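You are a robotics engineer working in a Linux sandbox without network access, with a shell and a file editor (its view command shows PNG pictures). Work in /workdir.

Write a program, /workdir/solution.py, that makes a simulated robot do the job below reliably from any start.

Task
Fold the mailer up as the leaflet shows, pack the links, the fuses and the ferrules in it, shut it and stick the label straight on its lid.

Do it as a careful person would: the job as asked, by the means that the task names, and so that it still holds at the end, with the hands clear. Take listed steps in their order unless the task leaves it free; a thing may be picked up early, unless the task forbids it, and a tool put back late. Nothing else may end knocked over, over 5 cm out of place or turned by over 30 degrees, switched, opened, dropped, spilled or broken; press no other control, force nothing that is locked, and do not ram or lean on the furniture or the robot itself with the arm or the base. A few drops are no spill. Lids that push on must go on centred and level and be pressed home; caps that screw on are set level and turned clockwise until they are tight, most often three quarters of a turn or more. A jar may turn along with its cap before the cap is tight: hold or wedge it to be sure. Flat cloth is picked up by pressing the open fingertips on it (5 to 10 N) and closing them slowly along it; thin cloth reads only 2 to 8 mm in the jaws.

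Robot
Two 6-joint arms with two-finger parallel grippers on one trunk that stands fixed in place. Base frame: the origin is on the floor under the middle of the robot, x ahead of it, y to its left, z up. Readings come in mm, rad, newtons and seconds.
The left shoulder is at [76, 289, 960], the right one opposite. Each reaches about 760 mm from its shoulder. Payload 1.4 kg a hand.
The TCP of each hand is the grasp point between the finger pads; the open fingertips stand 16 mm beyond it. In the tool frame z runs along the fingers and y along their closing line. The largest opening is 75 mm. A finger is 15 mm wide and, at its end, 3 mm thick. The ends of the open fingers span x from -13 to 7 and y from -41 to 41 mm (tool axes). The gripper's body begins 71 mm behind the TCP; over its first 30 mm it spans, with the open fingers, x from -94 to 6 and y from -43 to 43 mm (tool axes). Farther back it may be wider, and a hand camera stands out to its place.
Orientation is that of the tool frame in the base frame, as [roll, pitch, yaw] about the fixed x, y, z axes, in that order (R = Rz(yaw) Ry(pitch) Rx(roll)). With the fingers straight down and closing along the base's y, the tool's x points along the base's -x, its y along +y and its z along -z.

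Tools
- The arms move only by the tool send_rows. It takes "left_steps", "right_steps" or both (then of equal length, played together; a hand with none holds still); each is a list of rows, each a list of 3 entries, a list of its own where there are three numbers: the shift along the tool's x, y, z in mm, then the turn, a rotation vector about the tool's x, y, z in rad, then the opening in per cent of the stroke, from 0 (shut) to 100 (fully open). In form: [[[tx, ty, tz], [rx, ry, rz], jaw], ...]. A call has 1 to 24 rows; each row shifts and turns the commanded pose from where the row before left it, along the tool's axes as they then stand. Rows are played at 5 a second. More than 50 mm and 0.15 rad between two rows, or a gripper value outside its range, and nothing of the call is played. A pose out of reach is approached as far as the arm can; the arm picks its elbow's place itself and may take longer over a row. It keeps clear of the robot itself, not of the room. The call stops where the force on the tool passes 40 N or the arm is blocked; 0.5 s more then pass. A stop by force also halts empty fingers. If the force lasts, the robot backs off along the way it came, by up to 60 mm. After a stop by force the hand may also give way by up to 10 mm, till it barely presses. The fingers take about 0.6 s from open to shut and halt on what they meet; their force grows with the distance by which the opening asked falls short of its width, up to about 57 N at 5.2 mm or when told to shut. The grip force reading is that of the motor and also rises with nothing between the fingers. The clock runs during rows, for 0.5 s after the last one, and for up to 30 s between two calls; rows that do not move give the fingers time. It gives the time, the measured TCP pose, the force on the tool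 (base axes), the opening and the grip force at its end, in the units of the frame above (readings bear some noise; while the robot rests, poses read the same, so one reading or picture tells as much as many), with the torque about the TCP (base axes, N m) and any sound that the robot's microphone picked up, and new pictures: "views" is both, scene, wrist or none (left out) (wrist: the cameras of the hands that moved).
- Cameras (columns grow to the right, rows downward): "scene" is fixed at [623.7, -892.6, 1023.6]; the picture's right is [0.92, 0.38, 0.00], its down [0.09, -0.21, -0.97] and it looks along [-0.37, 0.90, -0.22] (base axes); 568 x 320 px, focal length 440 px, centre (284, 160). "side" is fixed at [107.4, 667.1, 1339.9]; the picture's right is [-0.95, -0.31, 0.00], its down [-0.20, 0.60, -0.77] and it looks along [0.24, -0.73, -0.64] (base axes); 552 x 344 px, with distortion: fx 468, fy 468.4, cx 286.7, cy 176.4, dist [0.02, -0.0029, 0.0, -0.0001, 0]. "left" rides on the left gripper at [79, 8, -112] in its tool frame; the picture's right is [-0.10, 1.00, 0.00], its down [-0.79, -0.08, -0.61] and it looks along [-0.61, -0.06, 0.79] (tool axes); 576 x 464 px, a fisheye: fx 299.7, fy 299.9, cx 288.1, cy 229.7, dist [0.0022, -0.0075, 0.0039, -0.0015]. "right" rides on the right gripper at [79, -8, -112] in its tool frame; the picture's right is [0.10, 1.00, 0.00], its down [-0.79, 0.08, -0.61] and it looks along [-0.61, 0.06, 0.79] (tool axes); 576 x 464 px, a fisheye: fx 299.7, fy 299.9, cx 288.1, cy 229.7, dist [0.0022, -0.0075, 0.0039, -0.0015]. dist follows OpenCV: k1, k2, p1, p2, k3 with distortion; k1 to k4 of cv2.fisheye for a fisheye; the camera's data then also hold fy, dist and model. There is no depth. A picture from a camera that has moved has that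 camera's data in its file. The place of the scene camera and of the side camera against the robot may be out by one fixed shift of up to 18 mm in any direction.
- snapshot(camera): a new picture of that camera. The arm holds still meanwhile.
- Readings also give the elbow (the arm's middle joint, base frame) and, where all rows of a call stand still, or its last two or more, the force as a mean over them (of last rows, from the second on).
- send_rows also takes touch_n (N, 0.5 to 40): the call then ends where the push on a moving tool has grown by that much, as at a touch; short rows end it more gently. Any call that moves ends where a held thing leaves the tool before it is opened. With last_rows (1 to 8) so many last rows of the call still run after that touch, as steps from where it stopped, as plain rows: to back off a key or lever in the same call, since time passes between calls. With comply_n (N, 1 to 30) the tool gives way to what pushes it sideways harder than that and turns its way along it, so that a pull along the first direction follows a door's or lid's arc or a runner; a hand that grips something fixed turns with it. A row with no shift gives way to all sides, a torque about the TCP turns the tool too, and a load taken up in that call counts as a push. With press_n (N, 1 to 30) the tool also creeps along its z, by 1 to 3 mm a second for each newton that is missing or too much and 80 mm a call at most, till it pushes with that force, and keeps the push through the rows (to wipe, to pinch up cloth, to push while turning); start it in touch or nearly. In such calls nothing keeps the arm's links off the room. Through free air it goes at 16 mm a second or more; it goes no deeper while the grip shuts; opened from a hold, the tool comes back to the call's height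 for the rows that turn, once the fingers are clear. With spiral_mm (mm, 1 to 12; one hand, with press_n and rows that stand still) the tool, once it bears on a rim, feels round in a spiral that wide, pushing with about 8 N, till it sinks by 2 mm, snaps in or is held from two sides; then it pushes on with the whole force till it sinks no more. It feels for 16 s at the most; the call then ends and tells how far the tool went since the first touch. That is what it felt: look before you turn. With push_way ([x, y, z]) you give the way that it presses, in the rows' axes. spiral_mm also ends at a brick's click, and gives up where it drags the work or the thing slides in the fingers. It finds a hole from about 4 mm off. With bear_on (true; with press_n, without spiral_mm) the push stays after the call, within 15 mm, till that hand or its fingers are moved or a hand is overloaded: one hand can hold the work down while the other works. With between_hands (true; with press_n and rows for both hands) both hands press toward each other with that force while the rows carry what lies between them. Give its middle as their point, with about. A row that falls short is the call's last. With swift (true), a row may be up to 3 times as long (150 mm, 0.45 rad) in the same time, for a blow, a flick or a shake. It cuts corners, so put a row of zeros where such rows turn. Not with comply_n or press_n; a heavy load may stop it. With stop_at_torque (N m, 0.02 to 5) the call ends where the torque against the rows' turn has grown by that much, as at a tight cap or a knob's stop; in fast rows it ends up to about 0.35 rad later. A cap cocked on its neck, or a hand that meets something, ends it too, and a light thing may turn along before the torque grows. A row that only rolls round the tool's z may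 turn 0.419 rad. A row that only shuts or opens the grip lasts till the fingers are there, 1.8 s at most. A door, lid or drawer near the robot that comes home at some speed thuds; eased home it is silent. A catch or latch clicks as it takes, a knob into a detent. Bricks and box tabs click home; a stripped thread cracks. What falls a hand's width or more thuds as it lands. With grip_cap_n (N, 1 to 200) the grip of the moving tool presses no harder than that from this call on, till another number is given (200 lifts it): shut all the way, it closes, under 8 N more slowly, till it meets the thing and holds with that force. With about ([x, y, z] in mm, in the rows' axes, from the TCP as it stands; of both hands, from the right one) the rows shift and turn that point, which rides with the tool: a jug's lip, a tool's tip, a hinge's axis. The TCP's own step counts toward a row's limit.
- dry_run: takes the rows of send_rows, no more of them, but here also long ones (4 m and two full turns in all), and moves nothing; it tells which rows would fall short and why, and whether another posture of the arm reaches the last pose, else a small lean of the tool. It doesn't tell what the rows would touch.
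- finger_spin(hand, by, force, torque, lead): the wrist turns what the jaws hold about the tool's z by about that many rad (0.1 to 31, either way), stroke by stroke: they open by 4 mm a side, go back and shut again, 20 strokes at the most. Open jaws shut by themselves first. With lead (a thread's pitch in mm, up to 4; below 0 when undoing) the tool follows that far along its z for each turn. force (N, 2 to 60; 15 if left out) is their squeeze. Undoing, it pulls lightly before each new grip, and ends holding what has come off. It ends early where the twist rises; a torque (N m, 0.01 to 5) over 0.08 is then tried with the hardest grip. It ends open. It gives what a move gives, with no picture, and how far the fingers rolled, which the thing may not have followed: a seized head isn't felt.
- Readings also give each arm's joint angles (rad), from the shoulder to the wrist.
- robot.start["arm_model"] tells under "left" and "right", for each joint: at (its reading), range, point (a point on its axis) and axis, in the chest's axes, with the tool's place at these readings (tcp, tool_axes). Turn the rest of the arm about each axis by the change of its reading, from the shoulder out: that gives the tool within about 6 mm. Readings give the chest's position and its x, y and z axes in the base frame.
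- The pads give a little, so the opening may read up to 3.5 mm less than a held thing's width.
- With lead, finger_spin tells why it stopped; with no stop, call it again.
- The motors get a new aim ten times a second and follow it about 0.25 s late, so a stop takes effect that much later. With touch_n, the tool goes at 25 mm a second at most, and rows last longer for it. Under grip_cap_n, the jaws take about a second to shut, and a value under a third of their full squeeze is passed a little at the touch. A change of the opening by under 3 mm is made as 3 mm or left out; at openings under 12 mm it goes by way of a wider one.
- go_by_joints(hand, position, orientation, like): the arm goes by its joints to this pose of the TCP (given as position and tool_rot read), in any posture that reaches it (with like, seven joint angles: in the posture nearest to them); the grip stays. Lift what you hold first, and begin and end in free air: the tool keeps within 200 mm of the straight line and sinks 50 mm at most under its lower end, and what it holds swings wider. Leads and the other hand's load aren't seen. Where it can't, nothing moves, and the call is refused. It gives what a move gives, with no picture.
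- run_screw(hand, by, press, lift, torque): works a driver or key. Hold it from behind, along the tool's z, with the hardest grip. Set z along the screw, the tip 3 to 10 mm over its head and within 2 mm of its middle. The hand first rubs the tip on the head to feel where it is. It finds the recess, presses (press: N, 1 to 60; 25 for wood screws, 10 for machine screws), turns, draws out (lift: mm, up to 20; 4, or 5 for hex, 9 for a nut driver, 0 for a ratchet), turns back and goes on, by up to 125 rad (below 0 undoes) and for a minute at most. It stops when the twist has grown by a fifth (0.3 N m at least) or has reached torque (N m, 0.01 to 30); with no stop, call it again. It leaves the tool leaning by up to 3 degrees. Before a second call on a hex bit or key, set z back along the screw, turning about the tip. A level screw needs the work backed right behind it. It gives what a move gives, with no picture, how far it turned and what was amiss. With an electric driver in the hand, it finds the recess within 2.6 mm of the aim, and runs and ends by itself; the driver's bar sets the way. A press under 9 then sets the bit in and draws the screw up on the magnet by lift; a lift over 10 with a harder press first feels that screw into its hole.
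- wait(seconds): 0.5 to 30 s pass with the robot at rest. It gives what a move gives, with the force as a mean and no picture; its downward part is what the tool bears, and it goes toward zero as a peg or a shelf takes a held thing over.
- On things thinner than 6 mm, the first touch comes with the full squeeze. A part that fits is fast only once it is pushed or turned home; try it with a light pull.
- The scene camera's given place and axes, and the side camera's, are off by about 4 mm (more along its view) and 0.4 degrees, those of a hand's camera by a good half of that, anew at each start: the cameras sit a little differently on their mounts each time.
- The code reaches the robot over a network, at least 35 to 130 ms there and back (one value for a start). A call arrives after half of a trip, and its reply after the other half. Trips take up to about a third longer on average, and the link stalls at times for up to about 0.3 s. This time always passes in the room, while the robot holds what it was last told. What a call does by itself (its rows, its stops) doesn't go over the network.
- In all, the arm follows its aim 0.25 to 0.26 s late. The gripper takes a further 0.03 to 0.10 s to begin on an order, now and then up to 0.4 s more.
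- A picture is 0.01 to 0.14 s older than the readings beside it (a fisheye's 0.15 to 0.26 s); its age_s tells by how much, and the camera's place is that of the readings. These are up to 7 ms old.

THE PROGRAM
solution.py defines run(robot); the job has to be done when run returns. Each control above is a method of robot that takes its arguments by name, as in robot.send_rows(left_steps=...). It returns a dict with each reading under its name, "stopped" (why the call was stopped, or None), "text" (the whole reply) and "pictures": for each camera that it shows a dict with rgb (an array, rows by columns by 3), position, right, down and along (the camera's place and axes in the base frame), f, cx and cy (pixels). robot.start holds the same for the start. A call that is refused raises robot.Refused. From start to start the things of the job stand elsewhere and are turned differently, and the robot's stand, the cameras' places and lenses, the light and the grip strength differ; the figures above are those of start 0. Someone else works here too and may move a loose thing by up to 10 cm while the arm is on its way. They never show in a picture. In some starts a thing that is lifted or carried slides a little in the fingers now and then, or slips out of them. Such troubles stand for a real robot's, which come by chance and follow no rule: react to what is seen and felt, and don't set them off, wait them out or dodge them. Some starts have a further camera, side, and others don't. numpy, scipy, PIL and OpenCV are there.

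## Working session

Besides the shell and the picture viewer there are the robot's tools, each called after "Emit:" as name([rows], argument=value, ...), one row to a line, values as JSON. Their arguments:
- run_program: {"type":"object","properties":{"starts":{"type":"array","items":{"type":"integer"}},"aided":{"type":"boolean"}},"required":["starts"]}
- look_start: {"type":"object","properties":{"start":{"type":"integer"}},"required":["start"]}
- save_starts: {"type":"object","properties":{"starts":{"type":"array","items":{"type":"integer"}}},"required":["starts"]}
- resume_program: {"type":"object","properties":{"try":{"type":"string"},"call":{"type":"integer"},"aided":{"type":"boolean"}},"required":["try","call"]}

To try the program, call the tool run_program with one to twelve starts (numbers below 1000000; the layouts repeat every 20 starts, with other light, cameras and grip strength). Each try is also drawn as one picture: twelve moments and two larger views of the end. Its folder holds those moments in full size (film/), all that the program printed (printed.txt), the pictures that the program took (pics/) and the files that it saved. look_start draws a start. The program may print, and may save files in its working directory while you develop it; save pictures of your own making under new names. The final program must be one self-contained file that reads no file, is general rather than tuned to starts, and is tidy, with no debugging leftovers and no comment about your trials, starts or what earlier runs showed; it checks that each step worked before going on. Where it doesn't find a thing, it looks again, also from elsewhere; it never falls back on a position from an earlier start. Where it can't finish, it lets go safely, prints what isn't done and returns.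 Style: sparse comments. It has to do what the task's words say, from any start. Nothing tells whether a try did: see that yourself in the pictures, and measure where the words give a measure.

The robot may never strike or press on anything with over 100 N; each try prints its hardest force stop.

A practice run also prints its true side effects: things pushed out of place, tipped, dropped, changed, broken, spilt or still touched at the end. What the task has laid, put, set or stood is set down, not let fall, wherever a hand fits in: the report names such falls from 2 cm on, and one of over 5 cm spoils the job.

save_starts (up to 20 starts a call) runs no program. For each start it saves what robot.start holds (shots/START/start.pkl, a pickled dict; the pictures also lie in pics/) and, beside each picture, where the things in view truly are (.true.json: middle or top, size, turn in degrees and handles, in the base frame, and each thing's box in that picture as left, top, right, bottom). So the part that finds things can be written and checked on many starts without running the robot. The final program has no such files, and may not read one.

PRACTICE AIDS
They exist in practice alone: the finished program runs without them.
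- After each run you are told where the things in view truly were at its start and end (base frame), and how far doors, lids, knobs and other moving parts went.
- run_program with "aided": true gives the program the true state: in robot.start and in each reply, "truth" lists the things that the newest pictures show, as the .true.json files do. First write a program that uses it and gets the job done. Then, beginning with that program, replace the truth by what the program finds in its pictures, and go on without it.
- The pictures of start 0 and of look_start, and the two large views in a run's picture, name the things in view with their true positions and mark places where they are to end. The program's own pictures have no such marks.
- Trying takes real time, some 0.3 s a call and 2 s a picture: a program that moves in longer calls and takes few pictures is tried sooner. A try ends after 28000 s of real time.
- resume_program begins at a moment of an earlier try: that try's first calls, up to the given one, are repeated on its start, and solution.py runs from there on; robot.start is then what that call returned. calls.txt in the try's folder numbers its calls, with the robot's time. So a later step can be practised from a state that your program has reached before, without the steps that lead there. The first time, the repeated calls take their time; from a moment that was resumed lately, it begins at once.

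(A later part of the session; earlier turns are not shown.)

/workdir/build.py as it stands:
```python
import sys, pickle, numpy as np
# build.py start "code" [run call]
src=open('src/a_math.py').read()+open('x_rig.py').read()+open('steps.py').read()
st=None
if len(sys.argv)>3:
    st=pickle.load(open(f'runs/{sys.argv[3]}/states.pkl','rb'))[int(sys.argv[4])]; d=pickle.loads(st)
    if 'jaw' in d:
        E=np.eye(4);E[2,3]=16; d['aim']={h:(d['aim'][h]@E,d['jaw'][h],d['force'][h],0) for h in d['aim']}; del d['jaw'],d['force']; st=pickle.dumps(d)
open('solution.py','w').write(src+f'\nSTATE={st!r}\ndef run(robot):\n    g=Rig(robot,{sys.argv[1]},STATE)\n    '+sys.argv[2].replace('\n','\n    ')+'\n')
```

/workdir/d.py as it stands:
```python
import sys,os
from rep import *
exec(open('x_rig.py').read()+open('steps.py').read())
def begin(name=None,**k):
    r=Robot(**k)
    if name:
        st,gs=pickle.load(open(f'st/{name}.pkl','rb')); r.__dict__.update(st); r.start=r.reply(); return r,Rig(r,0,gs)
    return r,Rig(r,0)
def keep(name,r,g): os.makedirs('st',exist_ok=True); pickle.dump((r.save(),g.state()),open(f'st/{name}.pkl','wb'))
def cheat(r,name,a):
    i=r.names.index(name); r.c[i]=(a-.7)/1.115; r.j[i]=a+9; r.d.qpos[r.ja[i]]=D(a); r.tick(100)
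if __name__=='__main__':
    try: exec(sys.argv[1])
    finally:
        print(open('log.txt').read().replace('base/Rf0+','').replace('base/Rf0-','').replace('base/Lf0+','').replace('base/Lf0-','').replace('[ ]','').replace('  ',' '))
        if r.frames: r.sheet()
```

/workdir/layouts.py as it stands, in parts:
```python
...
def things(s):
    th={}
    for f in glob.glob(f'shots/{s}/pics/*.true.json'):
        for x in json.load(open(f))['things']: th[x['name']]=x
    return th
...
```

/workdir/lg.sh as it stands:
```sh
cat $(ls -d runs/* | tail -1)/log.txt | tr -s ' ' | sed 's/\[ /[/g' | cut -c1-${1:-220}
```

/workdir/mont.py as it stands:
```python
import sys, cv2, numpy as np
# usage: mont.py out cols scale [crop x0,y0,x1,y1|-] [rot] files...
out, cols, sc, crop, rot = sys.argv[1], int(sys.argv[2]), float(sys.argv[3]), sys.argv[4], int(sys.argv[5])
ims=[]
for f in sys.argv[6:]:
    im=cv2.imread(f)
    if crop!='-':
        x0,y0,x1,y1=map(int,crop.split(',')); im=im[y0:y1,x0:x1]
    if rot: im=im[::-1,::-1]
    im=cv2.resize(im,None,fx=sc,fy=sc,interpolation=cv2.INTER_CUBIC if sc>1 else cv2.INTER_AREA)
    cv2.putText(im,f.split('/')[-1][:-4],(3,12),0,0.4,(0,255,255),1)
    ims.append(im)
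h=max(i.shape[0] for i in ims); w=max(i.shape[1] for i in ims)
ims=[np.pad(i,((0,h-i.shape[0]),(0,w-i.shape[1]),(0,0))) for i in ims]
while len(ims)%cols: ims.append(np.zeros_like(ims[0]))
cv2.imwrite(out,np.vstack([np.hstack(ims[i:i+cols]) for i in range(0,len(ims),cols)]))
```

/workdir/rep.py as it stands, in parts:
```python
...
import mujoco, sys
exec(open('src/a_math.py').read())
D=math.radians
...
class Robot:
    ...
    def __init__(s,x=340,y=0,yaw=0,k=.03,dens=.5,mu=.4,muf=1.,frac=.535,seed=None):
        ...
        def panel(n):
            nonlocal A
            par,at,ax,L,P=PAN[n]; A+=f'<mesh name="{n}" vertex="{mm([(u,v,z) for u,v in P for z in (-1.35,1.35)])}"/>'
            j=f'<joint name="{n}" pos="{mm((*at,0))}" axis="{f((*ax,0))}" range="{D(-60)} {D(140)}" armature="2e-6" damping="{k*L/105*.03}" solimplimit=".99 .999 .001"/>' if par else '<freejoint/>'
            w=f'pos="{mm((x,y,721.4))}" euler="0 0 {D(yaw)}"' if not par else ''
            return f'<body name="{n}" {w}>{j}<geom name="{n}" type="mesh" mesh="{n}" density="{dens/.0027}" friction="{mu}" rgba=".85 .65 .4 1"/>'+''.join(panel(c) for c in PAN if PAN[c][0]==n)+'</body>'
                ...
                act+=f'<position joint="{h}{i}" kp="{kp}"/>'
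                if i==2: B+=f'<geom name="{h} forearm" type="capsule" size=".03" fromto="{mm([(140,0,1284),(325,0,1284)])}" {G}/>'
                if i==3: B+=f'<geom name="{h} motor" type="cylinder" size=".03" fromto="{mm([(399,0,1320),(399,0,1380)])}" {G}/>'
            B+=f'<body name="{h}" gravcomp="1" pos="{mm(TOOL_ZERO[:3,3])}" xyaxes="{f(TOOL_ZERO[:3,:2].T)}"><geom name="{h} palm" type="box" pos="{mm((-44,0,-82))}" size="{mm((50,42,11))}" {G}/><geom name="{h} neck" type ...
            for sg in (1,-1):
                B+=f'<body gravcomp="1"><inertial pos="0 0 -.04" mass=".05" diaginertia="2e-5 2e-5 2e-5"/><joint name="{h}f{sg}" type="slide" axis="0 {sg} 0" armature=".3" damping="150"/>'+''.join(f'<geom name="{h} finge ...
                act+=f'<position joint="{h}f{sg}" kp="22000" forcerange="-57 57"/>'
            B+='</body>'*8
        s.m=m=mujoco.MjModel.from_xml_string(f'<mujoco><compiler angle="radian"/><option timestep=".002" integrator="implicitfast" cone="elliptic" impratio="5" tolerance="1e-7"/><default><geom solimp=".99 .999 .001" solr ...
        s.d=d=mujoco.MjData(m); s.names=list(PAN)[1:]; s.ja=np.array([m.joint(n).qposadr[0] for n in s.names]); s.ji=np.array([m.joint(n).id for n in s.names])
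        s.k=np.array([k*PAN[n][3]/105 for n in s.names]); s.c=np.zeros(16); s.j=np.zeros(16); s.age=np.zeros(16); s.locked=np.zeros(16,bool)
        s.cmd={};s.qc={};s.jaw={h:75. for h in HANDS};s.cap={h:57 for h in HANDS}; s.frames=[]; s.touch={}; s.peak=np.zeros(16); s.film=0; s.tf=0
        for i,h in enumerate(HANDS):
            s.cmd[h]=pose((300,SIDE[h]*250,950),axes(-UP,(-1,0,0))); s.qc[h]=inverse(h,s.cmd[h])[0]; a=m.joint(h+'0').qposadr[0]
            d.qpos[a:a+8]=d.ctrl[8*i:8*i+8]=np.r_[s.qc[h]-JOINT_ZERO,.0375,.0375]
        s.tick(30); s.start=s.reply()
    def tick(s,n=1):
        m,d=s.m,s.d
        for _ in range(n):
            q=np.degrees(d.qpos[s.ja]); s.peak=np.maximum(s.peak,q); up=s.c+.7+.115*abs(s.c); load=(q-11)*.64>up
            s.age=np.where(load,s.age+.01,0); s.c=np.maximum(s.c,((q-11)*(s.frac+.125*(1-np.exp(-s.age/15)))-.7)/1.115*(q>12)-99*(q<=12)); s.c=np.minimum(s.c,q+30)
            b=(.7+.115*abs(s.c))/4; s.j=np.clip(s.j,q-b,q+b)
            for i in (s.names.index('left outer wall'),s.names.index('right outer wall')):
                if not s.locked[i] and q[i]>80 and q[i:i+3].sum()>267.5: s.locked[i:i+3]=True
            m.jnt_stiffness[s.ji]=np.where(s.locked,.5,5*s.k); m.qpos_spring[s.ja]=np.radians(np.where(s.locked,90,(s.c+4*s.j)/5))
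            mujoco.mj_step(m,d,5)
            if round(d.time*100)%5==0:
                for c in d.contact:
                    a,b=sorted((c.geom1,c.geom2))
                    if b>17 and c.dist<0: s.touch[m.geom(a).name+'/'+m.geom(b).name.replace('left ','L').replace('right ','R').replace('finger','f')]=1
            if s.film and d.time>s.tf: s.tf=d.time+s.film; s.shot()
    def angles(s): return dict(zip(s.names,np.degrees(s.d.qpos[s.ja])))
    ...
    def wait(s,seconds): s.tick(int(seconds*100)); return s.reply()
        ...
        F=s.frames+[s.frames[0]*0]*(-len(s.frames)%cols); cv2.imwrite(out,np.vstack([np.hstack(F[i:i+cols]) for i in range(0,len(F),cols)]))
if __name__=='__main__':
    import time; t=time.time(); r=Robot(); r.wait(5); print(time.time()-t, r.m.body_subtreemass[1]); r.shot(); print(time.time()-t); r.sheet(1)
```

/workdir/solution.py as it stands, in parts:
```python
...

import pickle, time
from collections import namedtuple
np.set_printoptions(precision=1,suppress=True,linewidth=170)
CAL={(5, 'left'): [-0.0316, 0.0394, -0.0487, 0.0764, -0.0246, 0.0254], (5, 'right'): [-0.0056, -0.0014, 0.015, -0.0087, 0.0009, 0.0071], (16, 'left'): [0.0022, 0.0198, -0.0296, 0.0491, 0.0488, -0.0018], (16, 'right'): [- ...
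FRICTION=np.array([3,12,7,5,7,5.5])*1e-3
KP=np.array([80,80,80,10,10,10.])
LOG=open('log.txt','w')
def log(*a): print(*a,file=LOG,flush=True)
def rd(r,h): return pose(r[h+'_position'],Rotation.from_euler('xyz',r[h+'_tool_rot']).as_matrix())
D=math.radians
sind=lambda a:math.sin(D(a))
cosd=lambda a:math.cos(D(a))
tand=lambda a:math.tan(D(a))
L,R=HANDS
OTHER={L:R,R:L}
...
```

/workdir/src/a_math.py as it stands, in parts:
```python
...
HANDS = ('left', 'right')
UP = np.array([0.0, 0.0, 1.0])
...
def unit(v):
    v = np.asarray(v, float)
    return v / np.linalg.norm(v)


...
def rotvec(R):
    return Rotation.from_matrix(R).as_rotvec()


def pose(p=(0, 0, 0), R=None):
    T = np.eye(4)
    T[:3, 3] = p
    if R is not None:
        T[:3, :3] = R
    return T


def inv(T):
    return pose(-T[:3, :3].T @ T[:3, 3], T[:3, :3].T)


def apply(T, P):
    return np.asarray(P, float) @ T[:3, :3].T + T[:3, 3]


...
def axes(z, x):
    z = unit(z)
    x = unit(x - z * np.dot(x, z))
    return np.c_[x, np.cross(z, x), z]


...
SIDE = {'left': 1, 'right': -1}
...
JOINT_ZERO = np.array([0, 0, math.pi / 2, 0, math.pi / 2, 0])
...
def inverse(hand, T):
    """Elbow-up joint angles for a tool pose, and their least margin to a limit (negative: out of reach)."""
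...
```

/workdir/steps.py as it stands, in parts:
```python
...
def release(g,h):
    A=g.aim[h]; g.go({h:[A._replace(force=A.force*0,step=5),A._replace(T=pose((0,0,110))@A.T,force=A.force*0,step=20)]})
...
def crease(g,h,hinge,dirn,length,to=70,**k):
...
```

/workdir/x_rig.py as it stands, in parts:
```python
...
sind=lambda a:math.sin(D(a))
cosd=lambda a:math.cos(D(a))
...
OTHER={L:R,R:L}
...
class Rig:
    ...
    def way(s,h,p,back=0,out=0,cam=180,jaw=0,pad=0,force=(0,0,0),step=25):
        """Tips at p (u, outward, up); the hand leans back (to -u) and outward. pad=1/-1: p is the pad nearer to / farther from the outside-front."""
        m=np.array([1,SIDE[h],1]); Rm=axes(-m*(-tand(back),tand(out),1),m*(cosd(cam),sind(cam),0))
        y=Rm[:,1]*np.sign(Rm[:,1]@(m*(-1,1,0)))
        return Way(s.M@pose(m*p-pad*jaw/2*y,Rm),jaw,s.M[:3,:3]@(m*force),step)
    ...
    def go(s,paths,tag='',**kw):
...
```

```bash
cd /workdir && cat > coll.py <<'E'
from rep import *
import pickle
r=Robot(); m,d=r.m,r.d
G={h:[i for i in range(m.ngeom) if m.geom(i).name.startswith(h+' ') and m.geom(i).name.split()[1][:4] in('fore','moto','palm','neck','came','stal','fing')] for h in HANDS}
def put(h,T,jaw=0):
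    q,mg=inverse(h,T); a=m.joint(h+'0').qposadr[0]; d.qpos[a:a+8]=np.r_[q-JOINT_ZERO,jaw/2000,jaw/2000]; return mg
def dist(TL,TR,j=(0,0)):
    put('left',TL,j[0]); put('right',TR,j[1]); mujoco.mj_kinematics(m,d)
    return min((mujoco.mj_geomDistance(m,d,a,b,.2,None)*1000,m.geom(a).name,m.geom(b).name) for a in G['left'] for b in G['right'] if np.linalg.norm(d.geom_xpos[a]-d.geom_xpos[b])<.4 or a==G['left'][0] )
def tp(h,p,back,out,cam):
    k=np.array([1,SIDE[h],1]); return pose(p,axes(-k*(-math.tan(D(back)),math.tan(D(out)),1),k*(math.cos(D(cam)),math.sin(D(cam)),0)))@pose((0,0,-16))
if __name__=='__main__':
    rng=np.random.default_rng(0); U=rng.uniform; S=[]
    while len(S)<1100:
        h,o=HANDS[::rng.choice([1,-1])]; p=np.array([U(340,440),U(-70,70),U(722,800)])
        A=tp(o,p,U(-20,35),U(-5,50),U(80,200)); ang=U(-1.8,1.8); w=unit((math.sin(ang),SIDE[h]*math.cos(ang),U(-.1,.4)))
        B=tp(h,p+(U(-50,50),0,U(0,70)),U(-20,40),U(-10,50),U(80,200)); j=[rng.choice([0,0,75]) for _ in HANDS]
        if inverse(o,A)[1]<.05: continue
        f=lambda s:(pose(w*s)@B,A)[::SIDE[h]]
        s=300
        for _ in range(30):
            g=dist(*f(s),j)[0]
            if g<62 or s<-100: break
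            s-=g-58
        if g>62 or g<50 or min(inverse(h,pose(w*t)@B)[1] for t in (s,s-92))<.03 or apply(pose(w*s)@B,[(79,0,-112),(-94,0,-80),(-44,0,-200)])[:,0].min()<230: continue
        S.append((h,(pose(w*s)@B).round(5).tolist(),A.round(5).tolist(),(-w*4).tolist(),[int(x) for x in j]))
    while len(S)<1500:
        h=HANDS[rng.integers(2)]; B=tp(h,(0,SIDE[h]*U(-60,300),U(720,860)),U(-15,60),U(-10,55),U(70,200))
        B=pose((265-apply(B,[(79,0,-112),(-94,0,-80),(-44,0,-200),(0,0,16)])[:,0].min(),0,0))@B
        if min(inverse(h,pose((t,0,0))@B)[1] for t in (0,-90))<.03: continue
        S.append((h,B.round(5).tolist(),None,[-6,0,0],[0,0]))
    pickle.dump(S,open('st/coll.pkl','wb'))
    open('solution.py','w').write(open('src/a_math.py').read()+f'\nS={S!r}\n'+'''
import pickle
def run(robot):
    r=robot.start; C={h:pose(r[h+'_position'],Rotation.from_euler('xyz',r[h+'_tool_rot']).as_matrix()) for h in HANDS}; out=[]
    for h,B,A,w,j in S:
        o=HANDS[h=='left']; B=np.array(B); P={h:[pose(np.array(w)*i)@B for i in range(24)]}
        P[o]=[np.array(A) if A else pose((300,SIDE[o]*450,950),axes(-UP,(-1,0,0)))]*24; kw={}
        for a in P:
            L=[C[a]]+P[a]; E=[inv(x)@y for x,y in zip(L,L[1:])]
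            kw[a+'_steps']=[[list(e[:3,3]),list(rotvec(e[:3,:3])),j[HANDS.index(a)]/.75] for e in E]
        try: out.append(robot.dry_run(**kw)['text'])
        except robot.Refused as e: out.append('refused '+str(e))
    pickle.dump(out,open('out.pkl','wb'))
''')
E
time python3 coll.py
```

```text
real	0m19.977s
user	0m19.458s
sys	0m0.156s
```

Emit:
run_program(starts=[5], aided=true)

```text
start 5: the program ran to its end; ended at 94 s after 1500 calls; force stops 0; side effects: none; picture: runs/025_start5/film.png
truly, at the start (base frame, mm): mailer middle [351.0, 0.0, 721.0], turned -80.0 degrees; links middle [543.0, -144.0, 737.0], turned -4.0 degrees; mailer inside top [355.0, 1.0, 723.0], turned -80.0 degrees; fuses middle [537.0, -222.0, 737.0], turned -4.0 degrees; ferrules middle [531.0, -300.0, 737.0], turned -4.0 degrees; label middle [442.0, 405.0, 795.0], turned -91.0 degrees; mailer left front ear middle [249.0, 86.0, 721.0], turned to -0.0 degrees (shut 90.0, open 0.0); mailer left outer wall middle [330.0, 117.0, 721.0], turned to -0.0 degrees (shut 90.0, open 0.0); mailer front wall middle [266.0, -15.0, 721.0], turned to 0.0 degrees (shut 90.0, open 0.0); mailer left wall top middle [323.0, 156.0, 721.0], turned to -0.0 degrees (shut 90.0, open 0.0); mailer left inner wall middle [317.0, 193.0, 721.0], turned to -0.0 degrees (shut 90.0, open 0.0); mailer left back ear middle [417.0, 117.0, 721.0], turned to 0.0 degrees (shut 90.0, open 0.0); mailer back wall middle [437.0, 16.0, 721.0], turned to -0.0 degrees (shut 90.0, open 0.0); mailer right front ear middle [285.0, -116.0, 721.0], turned to -0.0 degrees (shut 90.0, open 0.0); mailer right outer wall middle [372.0, -117.0, 721.0], turned to -0.0 degrees (shut 90.0, open 0.0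); mailer left lid wing middle [503.0, 127.0, 721.0], turned to 0.0 degrees (shut 90.0, open 0.0)
truly, at the end (base frame, mm): mailer middle [351.0, 0.0, 721.0], turned -80.0 degrees; links middle [543.0, -144.0, 737.0], turned -4.0 degrees; mailer inside top [355.0, 1.0, 723.0], turned -80.0 degrees; fuses middle [537.0, -222.0, 737.0], turned -4.0 degrees; ferrules middle [531.0, -300.0, 737.0], turned -4.0 degrees; label middle [442.0, 405.0, 795.0], turned -91.0 degrees; mailer left front ear middle [249.0, 86.0, 721.0], turned to -0.0 degrees (shut 90.0, open 0.0); mailer left outer wall middle [330.0, 117.0, 721.0], turned to -0.0 degrees (shut 90.0, open 0.0); mailer front wall middle [266.0, -15.0, 721.0], turned to 0.0 degrees (shut 90.0, open 0.0); mailer left wall top middle [323.0, 156.0, 721.0], turned to -0.0 degrees (shut 90.0, open 0.0); mailer left inner wall middle [317.0, 193.0, 721.0], turned to -0.0 degrees (shut 90.0, open 0.0); mailer left back ear middle [417.0, 117.0, 721.0], turned to 0.0 degrees (shut 90.0, open 0.0); mailer back wall middle [437.0, 16.0, 721.0], turned to -0.0 degrees (shut 90.0, open 0.0); mailer right front ear middle [285.0, -116.0, 721.0], turned to -0.0 degrees (shut 90.0, open 0.0); mailer right outer wall middle [372.0, -117.0, 721.0], turned to -0.0 degrees (shut 90.0, open 0.0); mailer left lid wing middle [503.0, 127.0, 721.0], turned to 0.0 degrees (shut 90.0, open 0.0)
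truly, parts that move: mailer left front ear turns from 90 (shut) to 0 (open) degrees: -0 at the start, -0 to -0 on the way, -0 at the end; mailer left outer wall turns from 90 (shut) to 0 (open) degrees: -0 at the start, -0 to -0 on the way, -0 at the end; mailer front wall turns from 90 (shut) to 0 (open) degrees: 0 at the start, 0 to 0 on the way, 0 at the end; mailer left wall top turns from 90 (shut) to 0 (open) degrees: -0 at the start, -0 to -0 on the way, -0 at the end; mailer left inner wall turns from 90 (shut) to 0 (open) degrees: -0 at the start, -0 to -0 on the way, -0 at the end; mailer left back ear turns from 90 (shut) to 0 (open) degrees: 0 at the start, 0 to 0 on the way, 0 at the end; mailer back wall turns from 90 (shut) to 0 (open) degrees: -0 at the start, -0 to -0 on the way, -0 at the end; mailer right front ear turns from 90 (shut) to 0 (open) degrees: -0 at the start, -0 to -0 on the way, -0 at the end
```

```bash
cd /workdir && cat > coll2.py <<'E'
from coll import *
import re,collections
S=pickle.load(open('st/coll.pkl','rb')); O=pickle.load(open('runs/025_start5/out.pkl','rb'))
print(collections.Counter(re.sub(r'[\d\., ]+',' ',re.sub(r'; no clear.*|; another.*','',t))[:110] for t in O).most_common(8))
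B=[]
for (h,T,A,w,j),t in zip(S,O):
    k=re.search(r'\(row (\d+): the arm would meet (the other arm|the robot.s body); short by ([\d.]+)',t)
    if k and int(k[1])>1: B.append((h,pose(np.array(w)*(int(k[1])-1.5))@np.array(T),A,j,k[2],float(k[3])))
pickle.dump(B,open('st/bound.pkl','wb'))
res=collections.defaultdict(list)
for h,T,A,j,why,sh in B:
    if A and 'other' in why:
        g=dist(*(T,np.array(A))[::SIDE[h]],j); res[tuple(sorted(x.split()[1][:4] for x in g[1:]))].append(g[0])
for k,v in sorted(res.items(),key=lambda x:-len(x[1])): print(k,len(v),np.percentile(v,[0,10,50,90,100]).round())
E
python3 coll2.py
```

```text
[('every row is in reach', 809), ('right hand would fall short: row (row : the arm would meet the other arm; short by mm and rad', 202), ('left hand would fall short: row (row : the arm would meet the other arm; short by mm and rad', 196), ("right hand would fall short: row (row : the arm would meet the robot's body; short by mm and rad", 146), ("left hand would fall short: row (row : the arm would meet the robot's body; short by mm and rad", 142), ('right hand would fall short: row (row : joint at its end ( is at the shoulder); short by mm and rad', 3), ('left hand would fall short: row (row : joint at its end ( is at the shoulder); short by mm and rad', 2)]
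('fing', 'palm') 80 [-28. -17.  -2.   0.  17.]
('fing', 'fing') 77 [-16. -12.   0.   0.  11.]
('moto', 'palm') 67 [-13.  -8.   6.  24.  26.]
('moto', 'moto') 38 [-9. -7. -3.  2. 15.]
('palm', 'palm') 35 [-24. -20. -12.  -6.  20.]
('fing', 'moto') 35 [-14.  -6.  -1.   3.  23.]
('moto', 'neck') 29 [-6. -5. -3.  2. 10.]
('fore', 'moto') 13 [ 3.  5. 14. 17. 17.]
('came', 'moto') 11 [-8. -8. -2.  3.  7.]
('came', 'fing') 4 [-10.  -9.  -3.   0.   0.]
('fing', 'neck') 3 [-4. -3. -2.  8. 11.]
('came', 'palm') 3 [-8. -6.  0.  4.  5.]
('palm', 'stal') 1 [2. 2. 2. 2. 2.]
('neck', 'palm') 1 [27. 27. 27. 27. 27.]
('moto', 'stal') 1 [8. 8. 8. 8. 8.]
```

```bash
cd /workdir
python3 build.py 16 "w=lambda u,z,j=10,b=35,v=79.6,**k: g.way(L,(u,v,z),b,0,jaw=j,step=4,**k)
for z,j,v in ((-3,18,79.6),(-3,28,79.6),(-3,28,76),(-3,28,71),(-3,28,66),(-3,16,76),(-3,9,79),(20,9,79),(20,26,79)): g.go({L:[w(36,z,j,v=v)]*3},f'z{z} j{j} v{v}',views='wrist')
" 024_start16 27
```

```text
(no output)
```

Emit:
resume_program(try="024_start16", call=27, aided=true)

```text
start 16: the program ran to its end; ended at 80 s after 9 calls; force stops 0; side effects: mb box is still touched; mb box left side is still touched; mb box left inner is still touched; picture: runs/026_start16/film.png
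truly, at the start (base frame, mm): mailer middle [324.0, 10.0, 721.0], turned -87.0 degrees; links middle [565.0, -179.0, 737.0], turned -4.0 degrees; mailer inside top [328.0, 10.0, 723.0], turned -87.0 degrees; fuses middle [560.0, -257.0, 737.0], turned -4.0 degrees; ferrules middle [554.0, -334.0, 737.0], turned -4.0 degrees; label middle [441.0, 424.0, 795.0], turned -91.0 degrees; mailer left outer wall middle [318.0, 129.0, 721.0], turned to -0.0 degrees (shut 90.0, open 0.0); mailer left wall top middle [316.0, 168.0, 721.0], turned to -0.0 degrees (shut 90.0, open 0.0); mailer left back ear middle [404.0, 117.0, 721.0], turned to 0.0 degrees (shut 90.0, open 0.0); mailer left front ear middle [233.0, 109.0, 721.0], turned to -0.0 degrees (shut 90.0, open 0.0); mailer left inner wall middle [314.0, 206.0, 721.0], turned to -0.0 degrees (shut 90.0, open 0.0); mailer back wall middle [411.0, 15.0, 721.0], turned to -0.0 degrees (shut 90.0, open 0.0); mailer front wall middle [237.0, 6.0, 721.0], turned to 0.0 degrees (shut 90.0, open 0.0); mailer left lid wing middle [491.0, 117.0, 721.0], turned to 0.0 degrees (shut 90.0, open 0.0); mailer lid middle [496.0, 19.0, 721.0], turned to -0.0 degrees (shut 90.0, open 0.0); mailer right outer wall middle [330.0, -109.0, 721.0], turned to -0.0 degrees (shut 90.0, open 0.0)
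truly, at the end (base frame, mm): mailer middle [324.0, 11.0, 721.0], turned -88.0 degrees; links middle [565.0, -179.0, 737.0], turned -4.0 degrees; mailer inside top [328.0, 11.0, 723.0], turned -88.0 degrees; fuses middle [560.0, -257.0, 737.0], turned -4.0 degrees; ferrules middle [554.0, -334.0, 737.0], turned -4.0 degrees; label middle [441.0, 424.0, 795.0], turned -91.0 degrees; mailer left outer wall middle [321.0, 99.0, 757.0], turned to 82.5 degrees (shut 90.0, open 0.0); mailer left inner wall middle [322.0, 90.0, 766.0], turned to 150.2 degrees (shut 90.0, open 0.0); mailer left wall top middle [321.0, 103.0, 795.0], turned to 16.4 degrees (shut 90.0, open 0.0); mailer left back ear middle [406.0, 116.0, 722.0], turned to 0.0 degrees (shut 90.0, open 0.0); mailer right outer wall middle [329.0, -108.0, 722.0], turned to 0.0 degrees (shut 90.0, open 0.0); mailer front wall middle [238.0, 8.0, 722.0], turned to 0.0 degrees (shut 90.0, open 0.0); mailer right front ear middle [243.0, -95.0, 722.0], turned to 0.0 degrees (shut 90.0, open 0.0); mailer back wall middle [412.0, 14.0, 722.0], turned to 0.0 degrees (shut 90.0, open 0.0); mailer right wall top middle [330.0, -147.0, 722.0], turned to -0.0 degrees (shut 90.0, open 0.0); mailer right back ear middle [414.0, -89.0, 722.0], turned to 0.0 degrees (shut 90.0, open 0.0)
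truly, parts that move: mailer left outer wall turns from 90 (shut) to 0 (open) degrees: -0 at the start, -0 to 90.4 on the way, 82.5 at the end; mailer left wall top turns from 90 (shut) to 0 (open) degrees: -0 at the start, -0 to 25.6 on the way, 16.4 at the end; mailer left back ear turns from 90 (shut) to 0 (open) degrees: 0 at the start, 0 to 0 on the way, 0 at the end; mailer left front ear turns from 90 (shut) to 0 (open) degrees: -0 at the start, -0 to -0 on the way, 0 at the end; mailer left inner wall turns from 90 (shut) to 0 (open) degrees: -0 at the start, -0 to 154.4 on the way, 150.2 at the end; mailer back wall turns from 90 (shut) to 0 (open) degrees: -0 at the start, -0 to -0 on the way, 0 at the end; mailer front wall turns from 90 (shut) to 0 (open) degrees: 0 at the start, 0 to 0 on the way, 0 at the end; mailer left lid wing turns from 90 (shut) to 0 (open) degrees: 0 at the start, 0 to 0 on the way, 0 at the end
```

```bash
cd /workdir && ./lg.sh 300; python3 mont.py v/a.png 5 0.6 100,0,476,464 1 $(ls $(ls -d runs/* | tail -1)/pics/*left.png | tail -9)
```

```text
28 z-3 j18 v79.6 l e[-2 -2 17] F[-9 2 25] [0 0] 3 Linner=152 Louter=88 Lwall_top=19 
29 z-3 j28 v79.6 l e[-2 -3 17] F[-10 4 23] [0 0] 3 Linner=146 Louter=85 Lwall_top=18 
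30 z-3 j28 v76 l e[-2 -4 18] F[-10 4 22] [0 0] 3 Linner=145 Louter=88 Lwall_top=16 
31 z-3 j28 v71 l e[-2 0 17] F[-9 3 23] [0 0] 3 Linner=145 Louter=89 Lwall_top=16 
32 z-3 j28 v66 l e[-2 4 17] F[-8 4 24] [0 0] 3 Linner=145 Louter=90 Lwall_top=16 
33 z-3 j16 v76 l e[-1 1 18] F[-6 2 21] [0 0] 2 Linner=154 Louter=90 Lwall_top=18 
34 z-3 j9 v79 l e[-1 0 18] F[-7 1 19] [0 0] 2 Linner=154 Louter=90 Lwall_top=23 
35 z20 j9 v79 l e[-1 1 -2] F[0 -1 -4] [0 0] 2 Linner=154 Louter=88 Lwall_top=24 
36 z20 j26 v79 l e[0 -1 1] F[1 -1 -2] [0 0] 2 Linner=150 Louter=82 Lwall_top=16 
```

```bash
cd /workdir && python3 - <<'E'
import cv2,numpy as np
a=cv2.imread('runs/024_start16/film/'+sorted(__import__('os').listdir('runs/024_start16/film'))[7]); print(a.shape)
import glob
f=sorted(glob.glob('runs/026_start16/pics/*left.png'))
b=[cv2.resize(cv2.imread(x)[::-1,::-1][60:400,170:400],None,fx=1.5,fy=1.5,interpolation=cv2.INTER_CUBIC) for x in (f[-8],f[-3])]
a=cv2.resize(a[40:240,100:330],None,fx=2.55,fy=2.55,interpolation=cv2.INTER_CUBIC)
o=np.hstack([a[:510]]+b); cv2.imwrite('v/a.png',(255*(o/255.)**.7).astype(np.uint8))
E
```

```text
(400, 640, 3)
```

View /workdir/v/a.png

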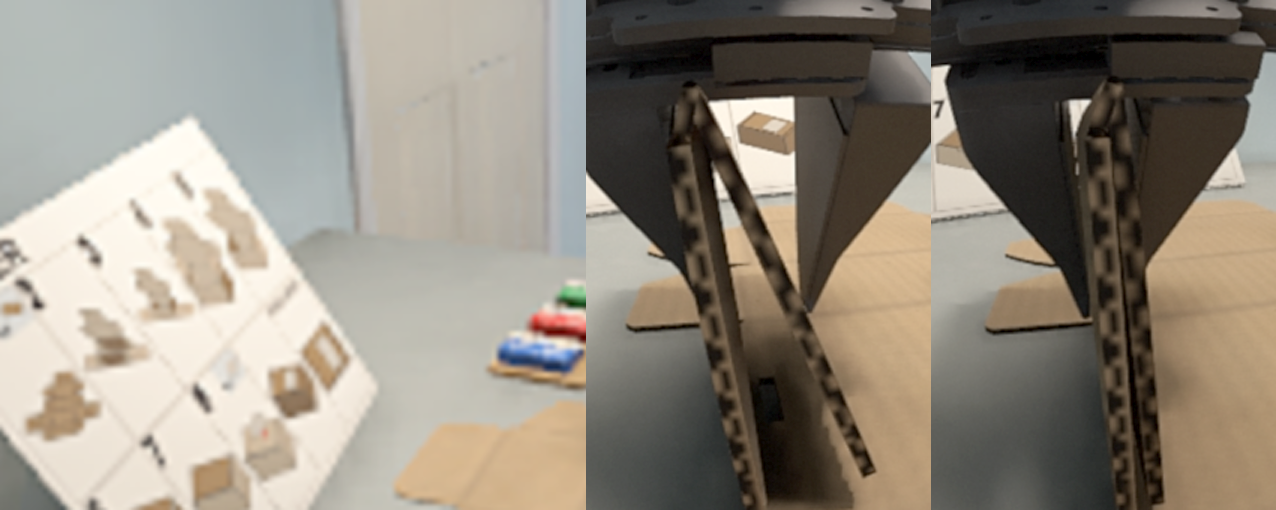

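```bash
cd /workdir && cat layouts.py | cut -c1-250; python3 -c "
import json,glob
f=sorted(glob.glob('shots/0/pics/*.true.json'))[0]; d=json.load(open(f)); print([t['name'] for t in (d if isinstance(d,list) else d['things'])])"
```

```text
import json,glob,numpy as np,cv2
from flatfit import HALF
def things(s):
    th={}
    for f in glob.glob(f'shots/{s}/pics/*.true.json'):
        for x in json.load(open(f))['things']: th[x['name']]=x
    return th
if __name__=='__main__':
    print({k:{a:b for a,b in v.items() if a!='box'} for k,v in things(0).items() if not k.startswith('mailer ') })
    ims=[]
    for s in range(20):
        th=things(s); im=np.full((300,420,3),255,np.uint8); px=lambda P:np.int32(np.c_[210-P[:,1]*.38,300-P[:,0]*.38])
        def poly(P,c,yaw,col):
            a=np.radians(yaw); R=np.array([[np.cos(a),-np.sin(a)],[np.sin(a),np.cos(a)]]); cv2.polylines(im,[px(np.array(P,float)@R.T+c[:2])],True,col,1,cv2.LINE_AA)
        H=[p for p in HALF if p]; m=th['mailer']; poly(H+[(u,-v) for u,v in H[::-1]],m['centre'],m['yaw']+90,(0,100,200))
        for k,t in th.items():
            if k.startswith('mailer') or 'size' not in t or 'centre' not in t: continue
            a,b=t['size'][0]/2,t['size'][1]/2; poly([(a,b),(-a,b),(-a,-b),(a,-b)],t['centre'],t.get('yaw',0),(0,0,0))
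        cv2.line(im,(0,int(300-172*.38)),(420,int(300-172*.38)),(200,200,200))
        for y in (300,-300): cv2.circle(im,tuple(px(np.array([[60,y]]))[0].tolist()),int(495*.38),(200,255,200))
        cv2.putText(im,str(s),(4,16),0,.6,(0,0,255)); cv2.rectangle(im,(0,0),(419,299),(0,0,0)); ims.append(im)
    cv2.imwrite('v/a.png',np.vstack([np.hstack(ims[i:i+4]) for i in range(0,20,4)]))
['mailer', 'links', 'mailer inside', 'fuses', 'ferrules', 'label', 'mailer left outer wall', 'mailer left back ear', 'mailer left wall top', 'mailer back wall', 'mailer left front ear', 'mailer left inner wall', 'mailer front wall', 'mailer left lid wing', 'mailer lid', 'mailer right back ear']
```

```bash
cd /workdir && python3 - <<'E'
from layouts import *
for s in range(20):
    t=things(s); m=t['mailer']; f=lambda k:'%4d %4d'%tuple(t[k]['centre'][:2]) if k in t else '   ?    ?'
    print(s,f('mailer'),'%4d'%(m['yaw']+90),'| cart',f('links'),f('fuses'),f('ferrules'),'%4d'%t['fuses']['yaw'],'| label',f('label'),t['label']['yaw'] if 'label' in t else '', len(glob.glob(f'shots/{s}/pics/*side.png')))
E
python3 mont.py v/a.png 4 0.56 - 0 $(for s in 0 1 2 3 4 6 7 8 9 10 11 12 13 14 15 17; do ls shots/$s/pics/*scene.png; done)
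```

```text
0  279   31  -21 | cart  483 -191  489 -269  495 -346    5 | label  397  340 -91.0 1
1  307  -41   13 | cart  493 -207  488 -284  482 -362   -4 | label  393  342 -90.0 1
2  270  -45  -22 | cart  463 -273  467 -351  470 -429    3 | label  396  298 -91.0 1
3  246   37  -14 | cart  511 -176  501 -253  490 -331   -8 | label  377  401 -88.0 1
4  412  105   25 | cart  583 -169  576 -247  569 -324   -5 | label  474  366 -89.0 1
5  351    0   10 | cart  543 -144  537 -222  531 -300   -4 | label  442  405 -91.0 1
6  301   89    2 | cart  503 -129  489 -206  475 -282  -11 | label  403  416 -91.0 1
7  414  -27   -5 | cart  561 -272  561 -350  561 -428    0 | label  486  326 -89.0 1
8  301   21    1 | cart  514 -378  436 -370  358 -362  -96 | label  445  427 -92.0 1
9  366  -40   21 | cart  618 -279  607 -356  595 -434   -8 | label  498  264 -92.0 1
10  333   52   32 | cart  489 -227  489 -305  488 -383    0 | label  377  363 -90.0 1
11  290  -90   17 | cart  505 -209  503 -286  501 -364   -1 | label  378  376 -90.0 1
12  424   65  -17 | cart  577 -173  572 -251  567 -329   -4 | label  494  417 -90.0 1
13  317  -21   22 | cart  535 -149  533 -227  532 -305   -1 | label  433  360 -88.0 1
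14  377  -18   11 | cart  598 -155  591 -233  584 -310   -5 | label  485  410 -91.0 1
15  354  -14   20 | cart  528 -247  544 -324  560 -400   12 | label  451  272 -90.0 1
16  324   10    3 | cart  565 -179  560 -257  554 -334   -4 | label  441  424 -91.0 1
17  381  100   27 | cart  594 -335  517 -331  439 -327  -93 | label  446  469 -91.0 1
18  373  -69    7 | cart  608 -224  608 -302  608 -380    0 | label  484  376 -91.0 1
19  256   53   29 | cart  487 -166  483 -244  480 -322   -3 | label  385  390 -89.0 1
```

View /workdir/v/a.png

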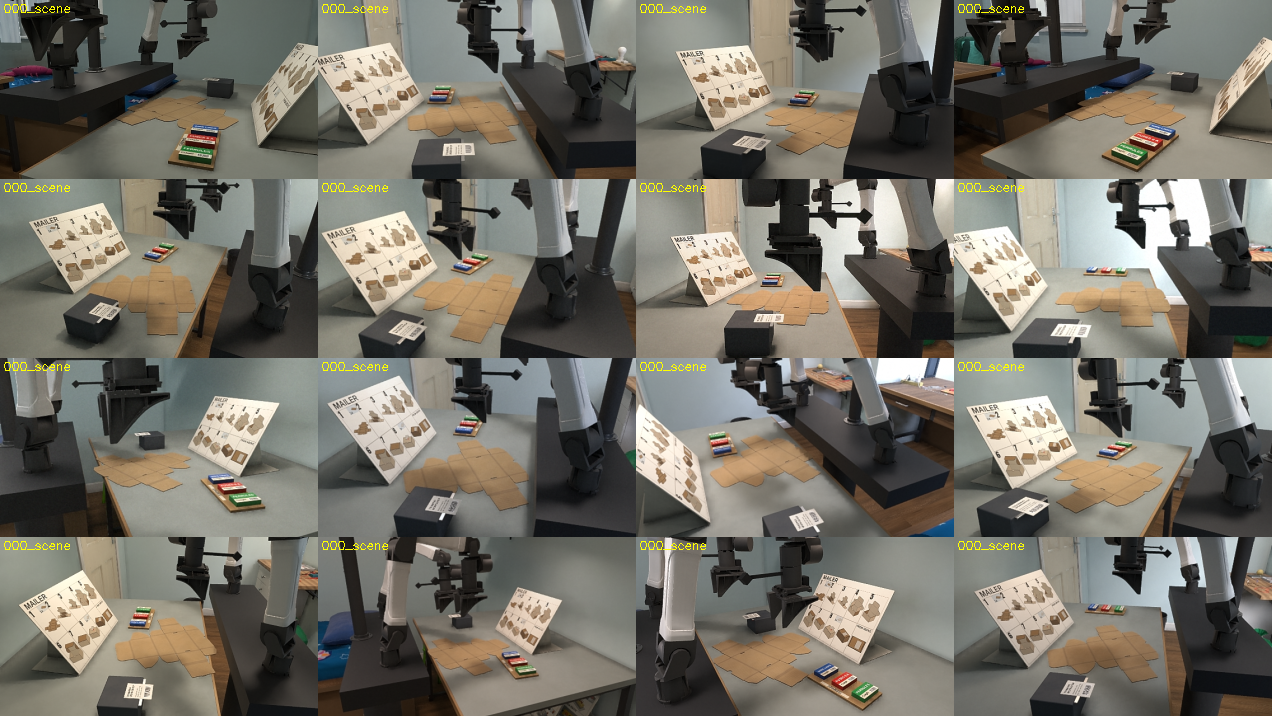

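```bash
cd /workdir && python3 - <<'E'
s=open('rep.py').read()
s=s.replace("m.jnt_stiffness[s.ji]=np.where(s.locked,.5,5*s.k);","pk=np.maximum(s.peak,11); kk=s.k*57.3*(1+.001*(pk-11))/(11+(1-s.frac)*(pk-11)); m.jnt_stiffness[s.ji]=np.where(s.locked,.5,5*kk);")
s=s.replace('range="{D(-60)} {D(140)}"','range="{D(-60)} {D(170 if "inner" in n or "top" in n else 140)}"')
s=s.replace("if not s.locked[i] and q[i]>80 and q[i:i+3].sum()>267.5:","if not s.locked[i] and q[i]>80 and q[i:i+3].sum()>267.5 and abs(q[i+1]-90)<25:")
s=s.replace("""            if s.film and""","""            if round(d.time*100)%20==0:
                g=min(mujoco.mj_geomDistance(m,d,a,b,.03,None) if np.linalg.norm(d.geom_xpos[a]-d.geom_xpos[b])<.16 else 1 for a in s.big[0] for b in s.big[1])*1000; s.near=min(s.near,g)
                for a in s.big[0]+s.big[1]:
                    s.slab=min(s.slab,mujoco.mj_geomDistance(m,d,a,s.slabg,.03,None)*1000 if 'fore' not in m.geom(a).name else 99)
            if s.film and""")
s=s.replace("        s.tick(30); s.start","        s.big=[[i for i in range(m.ngeom) if m.geom(i).name.startswith(h+' ') and m.geom(i).name.split()[1][:4] in('fore','moto','palm','neck','came','fing') and m.geom(i).name[-2:-1] not in list('0135')] for h in HANDS]; s.near=s.slab=99; s.slabg=m.geom('slab').id\n        s.tick(30); s.start")
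s=s.replace("        s.touch={}\n        return r","        r['text']+=(f' ARMS{s.near:.0f}' if s.near<25 else '')+(f' SLAB{s.slab:.0f}' if s.slab<15 else ''); s.near=s.slab=99\n        s.touch={}\n        return r")
s=s.replace("        s.m=m=mujoco","        B+='<body><geom name=\"slab\" type=\"box\" pos=\".072 0 .825\" size=\".1 .4 .035\" contype=\"0\" conaffinity=\"0\" group=\"3\" rgba=\"0 0 0 0\"/></body>'\n        s.m=m=mujoco")
open('rep.py','w').write(s)
E
cat >> steps.py <<'E'
def back_wall(g,h=L,r=118):
    o=OTHER[h]; k=dict(back=0,out=0)
    g.go({h:[g.way(h,(180,144,110),**k)],o:[g.way(o,(180,20,110),15,35,150)]})
    w=lambda z,**k: g.way(o,(180,20,z),15,35,150,**k)
    g.go({o:[w(14),w(1,step=4),w(2,force=(0,0,-10))]})
    crease(g,h,(180,72),(0,1),62,to=60,**k)
    release(g,o)
    w=lambda z,**k: g.way(o,(-30,55,z),20,50,110,**k)
    g.go({o:[w(100),w(14),w(1,step=4),w(2,force=(0,0,-10))],h:[g.way(h,(175,150,60),0,30),g.way(h,(51.5+r,140,20),0,50),g.way(h,(51.5+r,135,5),0,50,step=8)]},'held',views='wrist')
    arc=lambda a,v,out,n=0,**k: g.way(h,(51.5+r*cosd(a)-n*sind(a),v,r*sind(a)+n*cosd(a)),0,out,step=10,**k)
    g.go({h:[arc(0,90,50,5),arc(10,84,55,5)]},'under',views='wrist')
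    g.go({h:[arc(25,75,65),arc(45,60,68,-4)]},'45',views='wrist')
    g.go({h:[arc(70,55,62,-6),arc(95,55,52,-6)]},'95',views='wrist')
    g.go({h:[arc(115,55,45,-6),arc(137,55,40,-4)]},'137',views='wrist')
    g.wait(25)
    g.go({h:[arc(115,55,45,-6),arc(95,55,52,-6),arc(72,55,60,-6),arc(68,165,55,-6)]},'off',views='wrist')
E
time python3 d.py "r,g=begin(x=310); r.views=((140,25),(90,5)); back_wall(g); keep('back',r,g)" | cut -c1-250
```

```text
1 l e[-1 0 -3] F[-10  4 -2] r e[-1 1 -2] F[-5 -2 0] [0 0] 0  
2 r e[-1 1 2] F[-1 -1 12] [0 0] 0  [lid/Rf0-]
3 l e[-1 -1 3] F[0 0 3] [0 0] 0  [lid/Rf0- table/Lf0+ table/Lf0-]
4 l e[ 0 16 2] F[-11  8  3] [0 0] 0  [table/Lf0+ table/Lf0- lid/Rf0- Llid_wing/Lf0-]
5 lifted l e[ 0 16 0] F[-1 4 -2] [0 0] 0 Llid_wing=10 [table/Lf0- lid/Rf0- Llid_wing/Lf0-]
6 creased l e[ 0 17 7] F[-15  9  2] [0 0] 0 Llid_wing=50 [lid/Rf0- Llid_wing/Lf0-]
7 l e[1 1 1] F[-2 0 -2] [0 0] 0 Llid_wing=23 [lid/Rf0- Llid_wing/Lf0-]
8 r e[1 2 5] F[ 0 0 -1] [0 0] 0 Llid_wing=23 [lid/Rf0-]
9 held r e[1 3 3] F[-2 -1 5] l e[-1 0 -1] F[-7 0 3] [2 2] 0 Llid_wing=23 []
10 under l e[ 3 4 -2] F[ 7 1 -3] [4 0] -2 Llid_wing=46 [ Llid_wing/Lf1- Llid_wing/Lf2- Llid_wing/Lf0-]
11 45 l e[ 2 3 -3] F[ 6 2 -3] [ 4 -1] -3 back=27 Llid_wing=96 lid=5 [ Llid_wing/Lf0- Llid_wing/Lf0+ ]
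12 95 l e[ 0 -1 0] F[ 5 0 -2] [ 5 -1] -3 back=8 Llid_wing=56 lid=-3 [ Llid_wing/Lf0- Llid_wing/Lf0+ ]
13 137 l e[-1 0 0] F[ 5 -1 -3] [ 5 -1] -3 back=7 Llid_wing=56 lid=-3 []
16 off l e[0 1 0] F[-6 -2 2] [ 5 -1] -3 back=7 Llid_wing=56 lid=-3 [][]

real	0m9.427s
user	0m9.320s
sys	0m0.114s
```

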